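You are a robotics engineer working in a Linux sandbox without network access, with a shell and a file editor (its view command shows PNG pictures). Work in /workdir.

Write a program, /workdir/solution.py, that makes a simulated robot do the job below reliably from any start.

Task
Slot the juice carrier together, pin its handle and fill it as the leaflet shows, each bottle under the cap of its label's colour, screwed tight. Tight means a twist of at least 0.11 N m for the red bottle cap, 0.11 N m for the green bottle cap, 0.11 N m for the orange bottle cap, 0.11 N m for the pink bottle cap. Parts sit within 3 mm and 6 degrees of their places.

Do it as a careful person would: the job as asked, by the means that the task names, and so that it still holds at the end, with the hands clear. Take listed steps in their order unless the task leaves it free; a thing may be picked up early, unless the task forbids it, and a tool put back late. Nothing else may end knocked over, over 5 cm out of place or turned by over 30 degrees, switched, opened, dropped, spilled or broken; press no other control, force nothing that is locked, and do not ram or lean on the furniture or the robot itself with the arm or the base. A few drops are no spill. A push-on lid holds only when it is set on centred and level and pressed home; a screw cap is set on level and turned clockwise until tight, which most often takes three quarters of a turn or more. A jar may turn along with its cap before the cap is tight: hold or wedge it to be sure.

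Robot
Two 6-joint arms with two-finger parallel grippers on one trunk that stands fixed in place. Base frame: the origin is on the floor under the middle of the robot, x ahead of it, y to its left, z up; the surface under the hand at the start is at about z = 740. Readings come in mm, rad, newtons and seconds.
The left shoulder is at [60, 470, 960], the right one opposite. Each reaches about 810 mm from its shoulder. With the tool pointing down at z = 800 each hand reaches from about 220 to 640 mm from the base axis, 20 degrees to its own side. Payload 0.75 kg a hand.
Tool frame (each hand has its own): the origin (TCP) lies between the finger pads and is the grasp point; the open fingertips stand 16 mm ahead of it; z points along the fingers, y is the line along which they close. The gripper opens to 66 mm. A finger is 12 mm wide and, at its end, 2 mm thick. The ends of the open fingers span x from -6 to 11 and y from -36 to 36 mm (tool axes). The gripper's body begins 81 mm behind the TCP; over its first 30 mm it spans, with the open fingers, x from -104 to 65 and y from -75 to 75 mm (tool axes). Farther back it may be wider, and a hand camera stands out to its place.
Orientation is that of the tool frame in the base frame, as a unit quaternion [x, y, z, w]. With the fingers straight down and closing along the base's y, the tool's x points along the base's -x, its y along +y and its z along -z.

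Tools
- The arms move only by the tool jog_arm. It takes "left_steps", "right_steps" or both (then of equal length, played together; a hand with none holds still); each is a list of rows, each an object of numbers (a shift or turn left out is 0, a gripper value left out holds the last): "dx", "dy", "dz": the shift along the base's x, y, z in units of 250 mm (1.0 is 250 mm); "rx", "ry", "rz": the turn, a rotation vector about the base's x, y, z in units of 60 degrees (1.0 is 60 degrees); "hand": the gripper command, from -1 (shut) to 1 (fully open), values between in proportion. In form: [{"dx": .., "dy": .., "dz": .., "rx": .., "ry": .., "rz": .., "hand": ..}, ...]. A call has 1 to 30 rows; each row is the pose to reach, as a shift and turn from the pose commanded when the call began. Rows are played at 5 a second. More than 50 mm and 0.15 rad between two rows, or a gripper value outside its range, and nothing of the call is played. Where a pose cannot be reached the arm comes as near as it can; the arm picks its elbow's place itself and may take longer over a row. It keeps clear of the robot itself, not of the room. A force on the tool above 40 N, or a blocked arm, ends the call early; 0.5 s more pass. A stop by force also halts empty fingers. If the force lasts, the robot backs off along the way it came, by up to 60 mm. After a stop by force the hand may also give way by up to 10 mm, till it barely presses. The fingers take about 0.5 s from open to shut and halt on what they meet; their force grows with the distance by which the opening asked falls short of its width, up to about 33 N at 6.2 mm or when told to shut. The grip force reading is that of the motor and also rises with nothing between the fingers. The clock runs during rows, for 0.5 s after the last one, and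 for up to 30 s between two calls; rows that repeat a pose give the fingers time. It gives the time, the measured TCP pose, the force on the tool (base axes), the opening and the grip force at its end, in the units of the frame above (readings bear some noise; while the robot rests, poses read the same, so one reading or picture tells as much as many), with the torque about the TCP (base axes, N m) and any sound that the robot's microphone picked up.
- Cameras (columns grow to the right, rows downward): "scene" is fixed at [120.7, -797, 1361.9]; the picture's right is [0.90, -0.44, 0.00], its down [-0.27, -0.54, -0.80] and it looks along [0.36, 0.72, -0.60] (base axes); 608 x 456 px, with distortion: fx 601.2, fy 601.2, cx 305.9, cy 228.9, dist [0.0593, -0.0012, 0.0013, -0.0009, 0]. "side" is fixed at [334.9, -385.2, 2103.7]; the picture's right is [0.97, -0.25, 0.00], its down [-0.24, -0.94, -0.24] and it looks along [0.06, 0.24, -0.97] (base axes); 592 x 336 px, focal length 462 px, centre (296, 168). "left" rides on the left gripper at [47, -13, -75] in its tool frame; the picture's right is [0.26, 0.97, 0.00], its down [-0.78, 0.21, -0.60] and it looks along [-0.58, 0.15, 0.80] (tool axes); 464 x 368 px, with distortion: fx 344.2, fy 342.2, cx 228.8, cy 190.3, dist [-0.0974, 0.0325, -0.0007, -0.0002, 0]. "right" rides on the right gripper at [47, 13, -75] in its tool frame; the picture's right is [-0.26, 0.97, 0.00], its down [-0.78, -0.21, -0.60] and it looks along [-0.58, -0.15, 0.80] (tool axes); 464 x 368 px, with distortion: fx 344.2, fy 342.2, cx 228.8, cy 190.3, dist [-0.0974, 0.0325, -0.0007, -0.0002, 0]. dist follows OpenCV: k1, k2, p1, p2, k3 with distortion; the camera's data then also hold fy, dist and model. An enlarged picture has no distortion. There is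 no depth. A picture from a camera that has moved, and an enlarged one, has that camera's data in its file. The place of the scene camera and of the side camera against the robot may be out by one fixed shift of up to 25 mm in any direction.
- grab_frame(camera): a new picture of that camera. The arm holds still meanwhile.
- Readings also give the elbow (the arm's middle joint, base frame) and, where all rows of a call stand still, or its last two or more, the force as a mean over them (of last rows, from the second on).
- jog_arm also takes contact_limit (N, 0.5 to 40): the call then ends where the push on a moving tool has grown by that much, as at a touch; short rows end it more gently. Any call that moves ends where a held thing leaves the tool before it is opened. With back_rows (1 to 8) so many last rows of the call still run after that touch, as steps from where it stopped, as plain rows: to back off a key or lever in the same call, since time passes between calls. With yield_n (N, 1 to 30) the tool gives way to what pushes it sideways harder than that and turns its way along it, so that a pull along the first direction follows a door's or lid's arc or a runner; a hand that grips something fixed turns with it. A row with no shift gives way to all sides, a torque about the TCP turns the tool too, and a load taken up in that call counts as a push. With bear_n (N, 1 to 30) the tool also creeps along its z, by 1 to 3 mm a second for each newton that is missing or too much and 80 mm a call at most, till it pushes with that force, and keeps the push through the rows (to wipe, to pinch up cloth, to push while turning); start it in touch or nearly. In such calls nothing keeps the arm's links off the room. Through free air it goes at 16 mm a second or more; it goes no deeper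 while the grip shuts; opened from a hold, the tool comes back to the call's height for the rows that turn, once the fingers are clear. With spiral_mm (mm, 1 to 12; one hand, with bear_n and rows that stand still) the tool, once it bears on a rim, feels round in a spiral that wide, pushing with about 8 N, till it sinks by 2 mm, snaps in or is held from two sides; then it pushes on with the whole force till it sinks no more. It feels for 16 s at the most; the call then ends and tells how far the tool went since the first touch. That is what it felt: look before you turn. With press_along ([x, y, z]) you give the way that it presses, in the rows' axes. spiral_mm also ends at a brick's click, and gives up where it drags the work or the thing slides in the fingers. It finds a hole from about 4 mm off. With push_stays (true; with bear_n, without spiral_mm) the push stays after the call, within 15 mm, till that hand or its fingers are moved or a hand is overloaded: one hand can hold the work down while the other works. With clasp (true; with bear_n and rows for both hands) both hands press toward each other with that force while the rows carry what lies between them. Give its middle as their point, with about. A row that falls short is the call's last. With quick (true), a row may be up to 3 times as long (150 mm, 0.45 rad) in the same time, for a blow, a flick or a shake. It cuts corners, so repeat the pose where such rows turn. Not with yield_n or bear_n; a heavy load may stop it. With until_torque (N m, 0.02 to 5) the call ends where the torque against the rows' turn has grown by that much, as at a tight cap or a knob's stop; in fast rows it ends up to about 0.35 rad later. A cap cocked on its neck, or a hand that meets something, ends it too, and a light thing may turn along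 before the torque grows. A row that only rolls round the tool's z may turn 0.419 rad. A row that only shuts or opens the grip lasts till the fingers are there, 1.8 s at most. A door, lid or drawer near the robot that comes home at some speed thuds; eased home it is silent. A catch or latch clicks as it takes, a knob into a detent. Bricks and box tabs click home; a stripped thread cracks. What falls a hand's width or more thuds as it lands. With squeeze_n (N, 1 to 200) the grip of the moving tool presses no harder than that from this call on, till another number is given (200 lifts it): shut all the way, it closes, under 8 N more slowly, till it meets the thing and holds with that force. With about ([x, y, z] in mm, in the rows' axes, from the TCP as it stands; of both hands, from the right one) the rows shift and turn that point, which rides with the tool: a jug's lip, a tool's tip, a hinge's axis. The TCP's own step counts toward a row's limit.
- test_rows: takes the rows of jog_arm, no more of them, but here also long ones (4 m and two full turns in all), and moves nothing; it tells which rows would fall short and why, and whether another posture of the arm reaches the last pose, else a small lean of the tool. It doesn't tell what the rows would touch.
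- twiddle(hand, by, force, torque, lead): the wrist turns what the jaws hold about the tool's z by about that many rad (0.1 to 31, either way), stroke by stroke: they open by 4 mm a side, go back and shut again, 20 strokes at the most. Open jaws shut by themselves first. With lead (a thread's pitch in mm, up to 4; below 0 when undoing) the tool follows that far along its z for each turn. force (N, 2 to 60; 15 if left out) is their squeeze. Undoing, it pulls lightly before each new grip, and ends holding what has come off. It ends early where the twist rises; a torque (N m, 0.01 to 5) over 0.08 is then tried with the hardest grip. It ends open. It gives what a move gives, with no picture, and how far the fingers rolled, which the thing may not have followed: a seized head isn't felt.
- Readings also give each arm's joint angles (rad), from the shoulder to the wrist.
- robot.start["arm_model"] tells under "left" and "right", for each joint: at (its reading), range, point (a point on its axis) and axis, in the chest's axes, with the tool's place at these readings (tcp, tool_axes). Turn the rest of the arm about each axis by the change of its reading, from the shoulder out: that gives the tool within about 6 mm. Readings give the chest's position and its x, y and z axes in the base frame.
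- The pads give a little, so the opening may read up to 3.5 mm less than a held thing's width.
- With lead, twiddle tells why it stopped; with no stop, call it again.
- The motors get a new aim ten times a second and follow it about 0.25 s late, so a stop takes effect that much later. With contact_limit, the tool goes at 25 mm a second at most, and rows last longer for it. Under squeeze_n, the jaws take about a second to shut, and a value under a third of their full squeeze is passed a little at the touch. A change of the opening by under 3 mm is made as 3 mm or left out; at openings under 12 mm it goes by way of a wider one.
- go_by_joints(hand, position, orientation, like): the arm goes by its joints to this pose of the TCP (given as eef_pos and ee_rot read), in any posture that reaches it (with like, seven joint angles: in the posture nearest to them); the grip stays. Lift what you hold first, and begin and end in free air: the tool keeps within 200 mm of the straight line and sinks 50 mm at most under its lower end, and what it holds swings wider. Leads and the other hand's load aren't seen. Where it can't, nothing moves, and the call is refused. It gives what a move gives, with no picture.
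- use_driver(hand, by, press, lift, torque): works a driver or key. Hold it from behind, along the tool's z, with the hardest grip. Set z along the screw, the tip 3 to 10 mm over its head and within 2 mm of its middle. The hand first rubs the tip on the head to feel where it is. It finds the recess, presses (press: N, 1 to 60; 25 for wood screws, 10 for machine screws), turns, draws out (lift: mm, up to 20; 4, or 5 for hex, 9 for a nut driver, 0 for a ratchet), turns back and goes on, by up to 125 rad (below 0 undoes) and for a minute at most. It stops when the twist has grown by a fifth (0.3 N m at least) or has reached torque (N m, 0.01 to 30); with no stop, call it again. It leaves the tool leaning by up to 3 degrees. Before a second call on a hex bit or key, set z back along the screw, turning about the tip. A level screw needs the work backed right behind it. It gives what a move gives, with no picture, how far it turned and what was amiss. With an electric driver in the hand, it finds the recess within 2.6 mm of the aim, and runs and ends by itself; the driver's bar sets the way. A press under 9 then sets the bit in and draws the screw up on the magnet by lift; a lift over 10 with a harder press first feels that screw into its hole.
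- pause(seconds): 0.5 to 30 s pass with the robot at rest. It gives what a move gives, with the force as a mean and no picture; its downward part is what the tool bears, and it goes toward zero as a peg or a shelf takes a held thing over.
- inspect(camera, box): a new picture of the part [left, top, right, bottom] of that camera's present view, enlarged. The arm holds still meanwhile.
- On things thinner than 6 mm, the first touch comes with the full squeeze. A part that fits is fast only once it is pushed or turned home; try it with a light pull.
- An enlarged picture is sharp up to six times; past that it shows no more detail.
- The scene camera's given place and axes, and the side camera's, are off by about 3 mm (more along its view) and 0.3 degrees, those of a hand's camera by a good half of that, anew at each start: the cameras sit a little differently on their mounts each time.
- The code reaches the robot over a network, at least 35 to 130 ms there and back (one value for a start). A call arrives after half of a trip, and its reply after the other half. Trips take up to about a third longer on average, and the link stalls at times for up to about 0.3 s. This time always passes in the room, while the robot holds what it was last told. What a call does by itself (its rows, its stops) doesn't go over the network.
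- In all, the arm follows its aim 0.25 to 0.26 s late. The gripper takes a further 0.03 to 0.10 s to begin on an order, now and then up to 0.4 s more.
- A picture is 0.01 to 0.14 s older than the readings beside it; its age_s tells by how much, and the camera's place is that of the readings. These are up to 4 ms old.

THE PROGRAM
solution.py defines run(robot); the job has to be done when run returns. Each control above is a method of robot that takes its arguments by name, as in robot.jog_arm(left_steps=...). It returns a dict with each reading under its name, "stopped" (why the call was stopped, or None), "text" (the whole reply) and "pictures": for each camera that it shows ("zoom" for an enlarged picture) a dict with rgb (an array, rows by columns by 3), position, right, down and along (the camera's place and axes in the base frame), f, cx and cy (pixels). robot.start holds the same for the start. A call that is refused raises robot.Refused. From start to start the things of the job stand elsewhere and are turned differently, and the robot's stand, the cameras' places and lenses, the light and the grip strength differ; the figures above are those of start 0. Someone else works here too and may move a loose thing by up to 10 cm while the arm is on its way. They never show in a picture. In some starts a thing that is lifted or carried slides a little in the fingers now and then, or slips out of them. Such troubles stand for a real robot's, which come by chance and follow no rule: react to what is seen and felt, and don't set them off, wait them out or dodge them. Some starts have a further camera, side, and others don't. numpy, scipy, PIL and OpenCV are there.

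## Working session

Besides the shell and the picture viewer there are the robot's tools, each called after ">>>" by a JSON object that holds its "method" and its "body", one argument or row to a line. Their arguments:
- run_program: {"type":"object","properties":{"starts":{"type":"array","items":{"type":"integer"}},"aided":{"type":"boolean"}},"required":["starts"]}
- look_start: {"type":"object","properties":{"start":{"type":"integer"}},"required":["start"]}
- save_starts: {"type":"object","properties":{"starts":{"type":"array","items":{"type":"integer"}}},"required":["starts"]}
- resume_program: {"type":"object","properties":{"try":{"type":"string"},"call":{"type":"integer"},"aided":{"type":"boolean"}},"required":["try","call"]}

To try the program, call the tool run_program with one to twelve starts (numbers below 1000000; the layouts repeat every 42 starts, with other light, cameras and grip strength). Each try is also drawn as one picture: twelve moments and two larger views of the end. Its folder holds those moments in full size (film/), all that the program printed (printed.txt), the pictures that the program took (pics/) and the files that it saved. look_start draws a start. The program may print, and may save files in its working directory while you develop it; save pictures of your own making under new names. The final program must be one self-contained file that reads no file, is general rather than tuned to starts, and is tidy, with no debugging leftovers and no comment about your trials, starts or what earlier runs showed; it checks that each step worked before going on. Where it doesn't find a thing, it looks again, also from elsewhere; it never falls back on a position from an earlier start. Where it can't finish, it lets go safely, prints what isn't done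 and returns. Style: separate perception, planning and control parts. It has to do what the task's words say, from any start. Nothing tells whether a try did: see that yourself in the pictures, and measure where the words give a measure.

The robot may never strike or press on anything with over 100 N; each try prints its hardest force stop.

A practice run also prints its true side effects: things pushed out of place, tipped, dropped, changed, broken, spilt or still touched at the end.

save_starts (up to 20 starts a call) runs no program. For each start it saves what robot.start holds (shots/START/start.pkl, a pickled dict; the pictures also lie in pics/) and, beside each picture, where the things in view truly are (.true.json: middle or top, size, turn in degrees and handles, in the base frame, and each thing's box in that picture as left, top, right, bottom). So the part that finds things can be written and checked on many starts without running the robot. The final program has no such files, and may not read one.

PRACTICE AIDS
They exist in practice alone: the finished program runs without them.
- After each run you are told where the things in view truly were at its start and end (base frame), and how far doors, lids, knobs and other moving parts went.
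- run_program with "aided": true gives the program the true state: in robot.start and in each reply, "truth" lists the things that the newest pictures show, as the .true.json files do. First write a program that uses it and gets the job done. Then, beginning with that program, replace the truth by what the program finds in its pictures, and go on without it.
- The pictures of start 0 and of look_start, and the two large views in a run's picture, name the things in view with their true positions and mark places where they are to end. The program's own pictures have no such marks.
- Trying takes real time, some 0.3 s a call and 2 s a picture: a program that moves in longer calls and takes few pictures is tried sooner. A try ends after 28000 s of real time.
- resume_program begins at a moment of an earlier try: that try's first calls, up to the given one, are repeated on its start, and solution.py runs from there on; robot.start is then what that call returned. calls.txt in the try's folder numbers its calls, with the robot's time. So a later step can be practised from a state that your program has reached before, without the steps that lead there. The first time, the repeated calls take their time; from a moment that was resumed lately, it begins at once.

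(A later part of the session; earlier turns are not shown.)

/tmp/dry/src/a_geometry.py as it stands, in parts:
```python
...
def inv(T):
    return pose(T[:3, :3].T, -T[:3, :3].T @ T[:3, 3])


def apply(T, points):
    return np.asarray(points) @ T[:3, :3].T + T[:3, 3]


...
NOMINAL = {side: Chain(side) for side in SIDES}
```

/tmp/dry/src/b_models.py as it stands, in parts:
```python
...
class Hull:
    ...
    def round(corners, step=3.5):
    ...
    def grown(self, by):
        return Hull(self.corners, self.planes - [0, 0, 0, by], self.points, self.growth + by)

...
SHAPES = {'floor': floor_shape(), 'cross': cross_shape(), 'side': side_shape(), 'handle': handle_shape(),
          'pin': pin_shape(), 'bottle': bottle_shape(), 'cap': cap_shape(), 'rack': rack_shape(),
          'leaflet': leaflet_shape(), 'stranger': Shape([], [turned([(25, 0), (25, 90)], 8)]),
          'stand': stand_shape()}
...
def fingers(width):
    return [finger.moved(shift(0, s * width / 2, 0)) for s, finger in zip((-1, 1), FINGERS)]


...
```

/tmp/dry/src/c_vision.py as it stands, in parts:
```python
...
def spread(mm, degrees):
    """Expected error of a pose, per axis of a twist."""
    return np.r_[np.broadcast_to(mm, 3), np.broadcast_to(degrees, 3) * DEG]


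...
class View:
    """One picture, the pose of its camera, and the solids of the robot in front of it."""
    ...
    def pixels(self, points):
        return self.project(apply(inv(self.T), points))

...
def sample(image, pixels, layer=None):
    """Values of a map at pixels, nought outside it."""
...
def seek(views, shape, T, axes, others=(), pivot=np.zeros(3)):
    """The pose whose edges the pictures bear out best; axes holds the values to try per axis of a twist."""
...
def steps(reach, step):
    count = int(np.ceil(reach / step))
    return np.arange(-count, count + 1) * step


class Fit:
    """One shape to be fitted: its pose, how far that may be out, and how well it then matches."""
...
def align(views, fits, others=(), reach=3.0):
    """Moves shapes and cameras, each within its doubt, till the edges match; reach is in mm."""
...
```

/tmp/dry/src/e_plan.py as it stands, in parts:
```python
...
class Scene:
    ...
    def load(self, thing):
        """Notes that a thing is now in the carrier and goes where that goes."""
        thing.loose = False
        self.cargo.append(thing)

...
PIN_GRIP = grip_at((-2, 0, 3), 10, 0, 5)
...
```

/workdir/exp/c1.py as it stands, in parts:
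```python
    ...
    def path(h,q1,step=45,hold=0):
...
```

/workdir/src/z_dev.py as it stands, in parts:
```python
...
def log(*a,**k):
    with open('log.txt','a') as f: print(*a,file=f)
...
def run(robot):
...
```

```bash
cd /workdir; cat > t32.py <<'E'
import sys,re,glob,json,builtins
sys.path[:0]=['/workdir/src']
builtins.note=lambda *a:None
from e_plan import *
np.set_printoptions(precision=2,suppress=True,linewidth=220)
def pic(run,n,side):
    for k in range(n,n-4,-1):
        f=f'{run}/pics/{k:03d}_{side}'
        if glob.glob(f+'.png'):
            p=json.load(open(f+'.json'));p['rgb']=cv2.imread(f+'.png')[:,:,::-1];v=View(p,side);v.T=NOMINAL[side].mount;v.doubt=spread(0,0)
            v.blockers=[h.grown(1) for h in fingers(14.8)];return v
crops=[]
for f in sorted(glob.glob('runs/04[012]*/log.txt')):
    L=open(f).read().split('\n');run=f[:-8]
    for i,l in enumerate(L):
        if l.startswith('pin off'):
            loads=[x for x in L[i::-1] if ' load pin ' in x][:2][::-1];out=[]
            for x in loads:
                n=int(x.split()[1][1:]);side=x.split()[4].split('+')[0];v=pic(run,n,side)
                T=seek([v],SHAPES['pin'],inv(PIN_GRIP),[steps(3,1),steps(1,1),steps(2,1),0,steps(.1,.03),0]) if not out else fit.T
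                fit=Fit(SHAPES['pin'],T,spread([1.5,.4,1.2],[1,1.5,1]));align([v],[fit],(),2)
                px=v.pixels(apply(fit.T,[(x,0,1.5) for x in np.arange(17,38,2)]))
                out.append(sample(v.image[...,1],px))
                c=px[5].astype(int);im=v.rgb[:,:,::-1].copy()
                for u in np.rint(px).astype(int): im[u[1],u[0]]=(0,255,0)
                crops.append(cv2.resize(np.pad(im,((60,60),(60,60),(0,0)))[c[1]+20:c[1]+100,c[0]+35:c[0]+85],None,fx=2,fy=2,interpolation=cv2.INTER_NEAREST))
            nxt=next(x for x in L[i+1:] if x.startswith(('MISFIT','pin off')))
            print(len(crops)//2,run[5:],l[8:26],nxt[7:18],np.exp(out[1]-np.median(out[1][:4])),'| ref',np.exp(out[0]-np.median(out[0][:4]))[-4:])
while len(crops)%14: crops.append(crops[0]*0)
cv2.imwrite('v/a.jpg',np.vstack([np.hstack(crops[i:i+14]) for i in range(0,len(crops),14)]))
E
python t32.py
```

```text
Traceback (most recent call last):
  File "/workdir/t32.py", line 20, in <module>
    T=seek([v],SHAPES['pin'],inv(PIN_GRIP),[steps(3,1),steps(1,1),steps(2,1),0,steps(.1,.03),0]) if not out else fit.T
      ~~~~^^^^^^^^^^^^^^^^^^^^^^^^^^^^^^^^^^^^^^^^^^^^^^^^^^^^^^^^^^^^^^^^^^^^^^^^^^^^^^^^^^^^^^
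  File "/workdir/src/c_vision.py", line 180, in seek
    marks = view.marks(shape, T, others)
            ^^^^^^^^^^
AttributeError: 'NoneType' object has no attribute 'marks'
```

View /workdir/v/a.jpg

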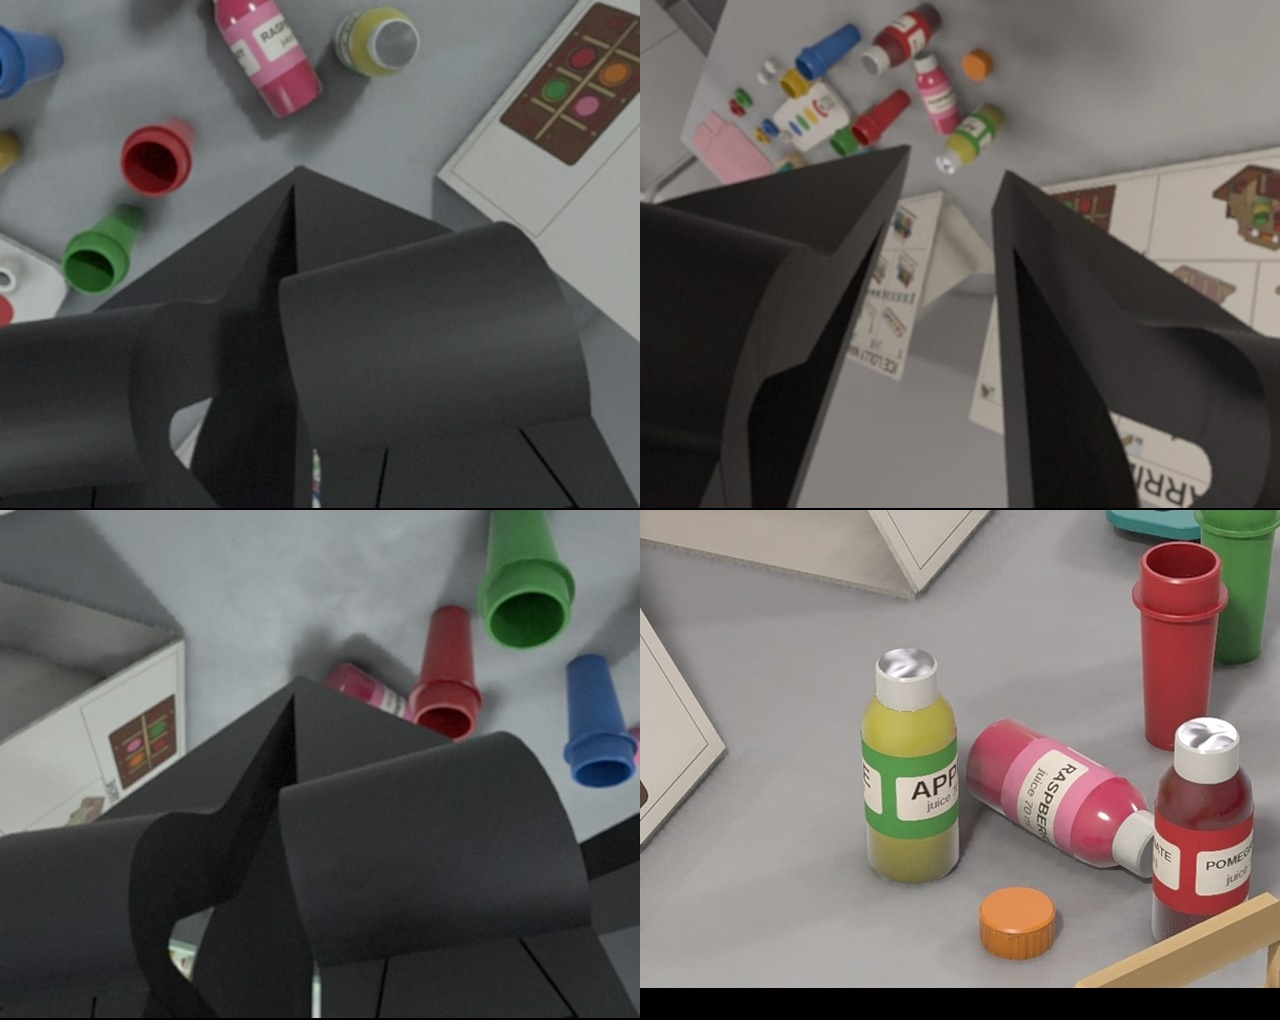

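```bash
cd /workdir; head -20 runs/042_start64/calls.txt; ls runs/042_start64/pics | grep png | sort -n | head -20 | tr '\n' ' '; ls runs/042_start64/pics | grep png | sort -n | tail -3;  grep -cE "grab|inspect" runs/042_start64/calls.txt; wc -l runs/042_start64/calls.txt; ls runs/040_start46/pics | wc -l;  ls runs/041_start53/pics | wc -l
```

```text
1 1.9 s go_by_joints
2 3.8 s go_by_joints
3 3.8 s grab_frame
4 5.6 s jog_arm
5 5.7 s grab_frame
6 8.1 s jog_arm
7 8.1 s grab_frame
8 10.1 s jog_arm
9 10.1 s grab_frame
10 11.9 s jog_arm
11 11.9 s grab_frame
12 14.5 s jog_arm
13 16.3 s jog_arm
14 16.3 s grab_frame
15 18.5 s jog_arm
16 18.5 s grab_frame
17 20.7 s jog_arm
18 20.8 s grab_frame
19 22.5 s jog_arm
20 22.6 s grab_frame
000_left.png 000_right.png 000_scene.png 000_side.png 003_scene.png 005_left.png 007_left.png 010_left.png 012_left.png 016_right.png 018_right.png 020_right.png 023_right.png 025_right.png 028_right.png 030_right.png 032_right.png 035_right.png 037_right.png 039_right.png 2211_right.png
2212_zoom.png
2214_side.png
389
2156 runs/042_start64/calls.txt
948
710
```

```bash
cd /workdir; python - <<'E'
s=open('t32.py').read()
a=s.index('def pic');b=s.index('crops=[]')
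s=s[:a]+'''def pic(run,n,side):
    calls=[int(l.split()[0]) for l in open(run+'/calls.txt') if 'grab' in l or 'inspect' in l]
    files=sorted((f for f in glob.glob(run+'/pics/*.png') if '/000_' not in f),key=lambda f:int(f.split('/')[-1].split('_')[0]))
    assert len(calls)==len(files)
    f=[f for c,f in zip(calls,files) if c<=n and side in f][-1][:-4]
    p=json.load(open(f+'.json'));p['rgb']=cv2.imread(f+'.png')[:,:,::-1];v=View(p,side);v.T=NOMINAL[side].mount;v.doubt=spread(0,0)
    v.blockers=[h.grown(1) for h in fingers(14.8)];return v
'''+s[b:]
open('t32.py','w').write(s)
E
python t32.py
```

```text
1 040_start46 [-1.8 -0.7 -0.9] pin [-15.2  [1.01 0.93 0.99 1.11 0.95 0.48 0.45 0.46 0.46 0.46 0.78] | ref [1.51 1.47 0.2  0.23]
2 040_start46 [-1.6  0.1 -0.5] pin [-15.5  [1.03 1.   0.98 1.   1.09 0.75 0.37 0.41 0.41 0.4  0.41] | ref [1.06 1.06 1.13 0.87]
3 040_start48 [-0.1 -0.1 -1.1] pin [-14.0  [1.21 1.03 0.98 0.96 0.86 0.53 0.52 0.53 0.51 0.53 0.53] | ref [1.65 1.71 1.77 1.71]
4 040_start48 [-2.8  0.5 -0.8] pin [-14.3  [1.05 0.99 0.95 1.01 0.96 0.81 0.38 0.38 0.36 0.36 0.35] | ref [1.08 1.06 1.05 0.69]
5 040_start50 [-0.3  0.4  0.5] pin [-13.9  [1.16 1.11 0.9  0.61 0.49 0.47 0.49 0.48 0.49 0.47 0.47] | ref [1.13 1.19 1.29 1.31]
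6 040_start50 [-1.5 -0.1  0.7] pin [-16.9  [1.04 1.   1.   0.99 0.95 0.62 0.63 0.64 0.64 0.63 0.62] | ref [1.02 1.05 1.02 0.86]
7 040_start52 [-5.   0.3 -2.1] pin [-21.1  [0.89 0.94 1.06 1.07 1.18 1.27 1.11 0.4  0.38 0.4  0.38] | ref [1.37 1.37 0.67 0.26]
8 040_start52 [-1.5  0.4  0.3] pin [-15.1  [1.02 1.02 0.98 0.93 0.83 0.37 0.36 0.37 0.38 0.37 0.37] | ref [0.98 0.99 0.96 0.94]
9 040_start53 [-1.  -0.2 -0.5] pin [-17.2  [0.99 0.99 1.01 1.1  1.   0.31 0.27 0.26 0.27 0.27 0.27] | ref [1.09 1.08 1.06 0.82]
10 040_start60 [-2.4 -0.1 -0. ] pin [-19.0  [1.07 1.02 0.97 0.98 1.   0.93 0.29 0.29 0.27 0.28 0.28] | ref [1.07 1.07 1.06 0.65]
11 040_start60 [-2.7  0.6 -0.7] pin [-17.7  [1.01 1.   1.   0.99 0.97 0.84 0.45 0.44 0.42 0.43 0.41] | ref [1.14 1.18 1.23 1.02]
12 040_start61 [-1.2 -0.9 -0. ] pin [-15.5  [0.95 0.96 1.05 1.04 0.84 0.28 0.27 0.27 0.25 0.24 0.3 ] | ref [1.07 1.06 1.09 0.92]
13 040_start61 [-13.    2.7  -2.2  [-7.8  1.8 [1.08 1.01 0.97 0.99 0.94 0.96 0.95 0.91 0.8  0.77 0.41] | ref [1.03 1.01 1.02 0.76]
14 040_start61 [-7.8  1.8 -0.8]  [-6.3  1.1 [1.12 1.02 0.98 0.9  0.85 0.8  0.75 0.66 0.36 0.29 0.29] | ref [1.01 1.   0.99 0.78]
15 040_start61 [-6.3  1.1  0. ]  [-8.   1.4 [1.22 1.05 0.95 0.88 0.77 0.7  0.58 0.34 0.32 0.34 0.32] | ref [0.99 0.92 0.87 0.55]
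16 040_start61 [-8.   1.4  0.6]  [-7.6  1.5 [1.16 1.03 0.97 0.88 0.78 0.7  0.62 0.49 0.3  0.31 0.31] | ref [0.95 0.88 0.86 0.54]Traceback (most recent call last):
  File "/workdir/t32.py", line 28, in <module>
    nxt=next(x for x in L[i+1:] if x.startswith(('MISFIT','pin off')))
StopIteration
```

View /workdir/v/a.jpg

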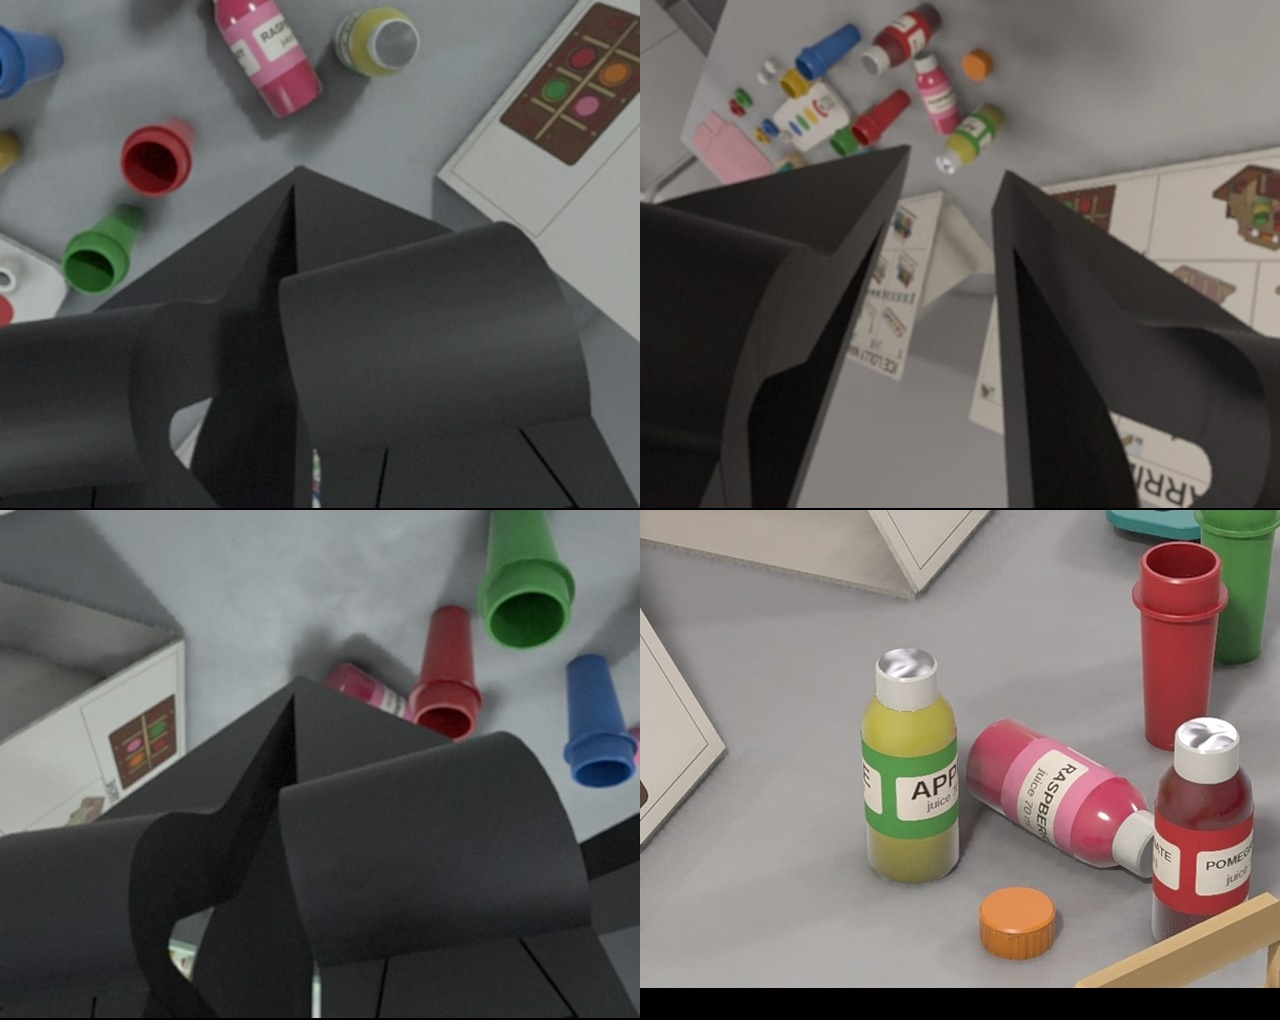

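```bash
cd /workdir; python - <<'E'
s=open('t32.py').read()
s=s.replace("nxt=next(x for x in L[i+1:] if x.startswith(('MISFIT','pin off')))","nxt=next((x for x in L[i+1:] if x.startswith(('MISFIT','pin off'))),'')")
s=s.replace("np.arange(17,38,2)","np.arange(17,41,1.)").replace("c=px[5]","c=px[10]")
a=s.index("            print(len(crops)");b=s.index("while len(crops)")
s=s[:a]+'''            dep=[]
            for o in out:
                d=(o[:-3]-o[3:]);k=d.argmax();dep.append((37-(17+k+1.5),round(float(d[k]),2)))
            print(len(crops)//2,run[5:],l[8:26],nxt[7:18],[(float(a),b) for a,b in dep])
'''+s[b:]
open('t32.py','w').write(s)
E
python t32.py
```

```text
1 040_start46 [-1.8 -0.7 -0.9] pin [-15.2  [(3.5, 2.07), (12.5, 0.81)]
2 040_start46 [-1.6  0.1 -0.5] pin [-15.5  [(-0.5, 1.61), (9.5, 1.05)]
3 040_start48 [-0.1 -0.1 -1.1] pin [-14.0  [(-0.5, 1.46), (11.5, 0.5)]
4 040_start48 [-2.8  0.5 -0.8] pin [-14.3  [(-0.5, 1.24), (9.5, 0.89)]
5 040_start50 [-0.3  0.4  0.5] pin [-13.9  [(-0.5, 1.62), (14.5, 0.56)]
6 040_start50 [-1.5 -0.1  0.7] pin [-16.9  [(-0.5, 1.1), (11.5, 0.45)]
7 040_start52 [-5.   0.3 -2.1] pin [-21.1  [(1.5, 1.72), (7.5, 1.09)]
8 040_start52 [-1.5  0.4  0.3] pin [-15.1  [(-0.5, 1.3), (11.5, 0.89)]
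9 040_start53 [-1.  -0.2 -0.5] pin [-17.2  [(-0.5, 2.01), (10.5, 1.3)]
10 040_start60 [-2.4 -0.1 -0. ] pin [-19.0  [(-0.5, 1.71), (9.5, 1.25)]
11 040_start60 [-2.7  0.6 -0.7] pin [-17.7  [(-0.5, 1.14), (9.5, 0.7)]
12 040_start61 [-1.2 -0.9 -0. ] pin [-15.5  [(-0.5, 1.78), (11.5, 1.27)]
13 040_start61 [-13.    2.7  -2.2  [-7.8  1.8 [(-0.5, 1.62), (0.5, 1.18)]
14 040_start61 [-7.8  1.8 -0.8]  [-6.3  1.1 [(-0.5, 1.61), (4.5, 0.82)]
15 040_start61 [-6.3  1.1  0. ]  [-8.   1.4 [(-0.5, 1.61), (6.5, 0.59)]
16 040_start61 [-8.   1.4  0.6]  [-7.6  1.5 [(-0.5, 1.6), (5.5, 0.63)]
17 040_start61 [-7.6  1.5  1. ]  [(-0.5, 1.44), (6.5, 0.46)]
18 041_start42 [-2.1  0.5  0.3] pin [-17.7  [(-0.5, 1.79), (11.5, 1.06)]
19 041_start42 [ 0.6 -0.3  0.1] pin [-12.5  [(0.5, 0.85), (15.5, 0.31)]
20 041_start53 [-1.5  0.3 -1.3] pin [-18.2  [(-0.5, 2.03), (9.5, 1.27)]
21 041_start53 [-13.1   1.3  -1.9  [-9.8  3.8 [(-0.5, 1.66), (-1.5, 0.39)]
22 041_start53 [-9.8  3.8  1. ]  [-2.  0. - [(-0.5, 1.65), (-0.5, 0.98)]
23 041_start53 [-2.  0. -0.] pin [-12.1  [(-1.5, 1.6), (9.5, 0.97)]
24 041_start54 [ 0.1 -0.1 -0.9] pin [-13.9  [(-1.5, 1.69), (10.5, 1.15)]
25 041_start54 [-12.2   0.6  -2.2  [-9.   0.5 [(2.5, 1.74), (0.5, 0.85)]
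26 041_start54 [-9.   0.5 -1.8] pin [-25.5  [(1.5, 1.73), (6.5, 1.04)]
27 041_start55 [-4.4  0.4  0.4] pin [-21.5  [(-0.5, 1.61), (6.5, 1.1)]
28 041_start55 [ 0.1  0.6 -1.4] pin [-14.8  [(-0.5, 1.49), (12.5, 0.98)]
29 041_start56 [ 1.2 -0.1 -0. ] pin [-14.8  [(-1.5, 1.86), (12.5, 1.12)]
30 041_start56 [-1.3 -0.1 -0.4] pin [-14.2  [(-0.5, 1.45), (11.5, 0.75)]
31 041_start61 [-2.2 -0.6 -1.5] pin [-15.2  [(-0.5, 1.92), (9.5, 1.12)]
32 041_start61 [-3.5  0.7  0.1] pin [-15.6  [(-0.5, 1.58), (8.5, 0.8)]
33 042_start52 [-1.  -0.3 -0.3] pin [-16.4  [(2.5, 1.69), (12.5, 0.91)]
34 042_start52 [-2.   0.3 -1.5] pin [-15.7  [(-1.5, 1.45), (8.5, 0.9)]
35 042_start55 [-2.1 -0.8 -0.2] pin [-19.2  [(-0.5, 1.67), (10.5, 1.2)]
36 042_start55 [-0.4  0.8 -0.8] pin [-16.6  [(-1.5, 0.94), (10.5, 0.91)]
37 042_start59 [-2.3  0.3  0.4] pin [-18.3  [(-1.5, 1.76), (10.5, 1.18)]
38 042_start59 [ 0.5  0.5 -0.9] pin [-12.8  [(-0.5, 1.27), (13.5, 0.35)]
39 042_start64 [-7.  -0.4 -3.1] pin [-25.4  [(-0.5, 2.0), (-0.5, 1.84)]
40 042_start64 [-12.8   2.3  -1.6  [-9.   0.7 [(-1.5, 1.51), (-0.5, 1.31)]
41 042_start64 [-9.   0.7 -2.4] pin [-25.4  [(-1.5, 1.42), (0.5, 0.9)]
42 042_start65 [-0.8 -0.4 -0.1] pin [-14.9  [(0.5, 0.43), (16.5, 0.3)]
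43 042_start65 [-4.1  0.2  0.1] pin [-17.5  [(1.5, 1.2), (8.5, 0.86)]
44 042_start66 [ 0.2 -1.1 -2.1] pin [-13.8  [(-0.5, 1.5), (6.5, 0.67)]
45 042_start67 [-2.6 -0.2 -0.5] pin [-16.9  [(-1.5, 1.9), (8.5, 1.21)]
46 042_start67 [-0.8  0.6  0. ] pin [-14.5  [(-0.5, 1.42), (12.5, 0.96)]
```

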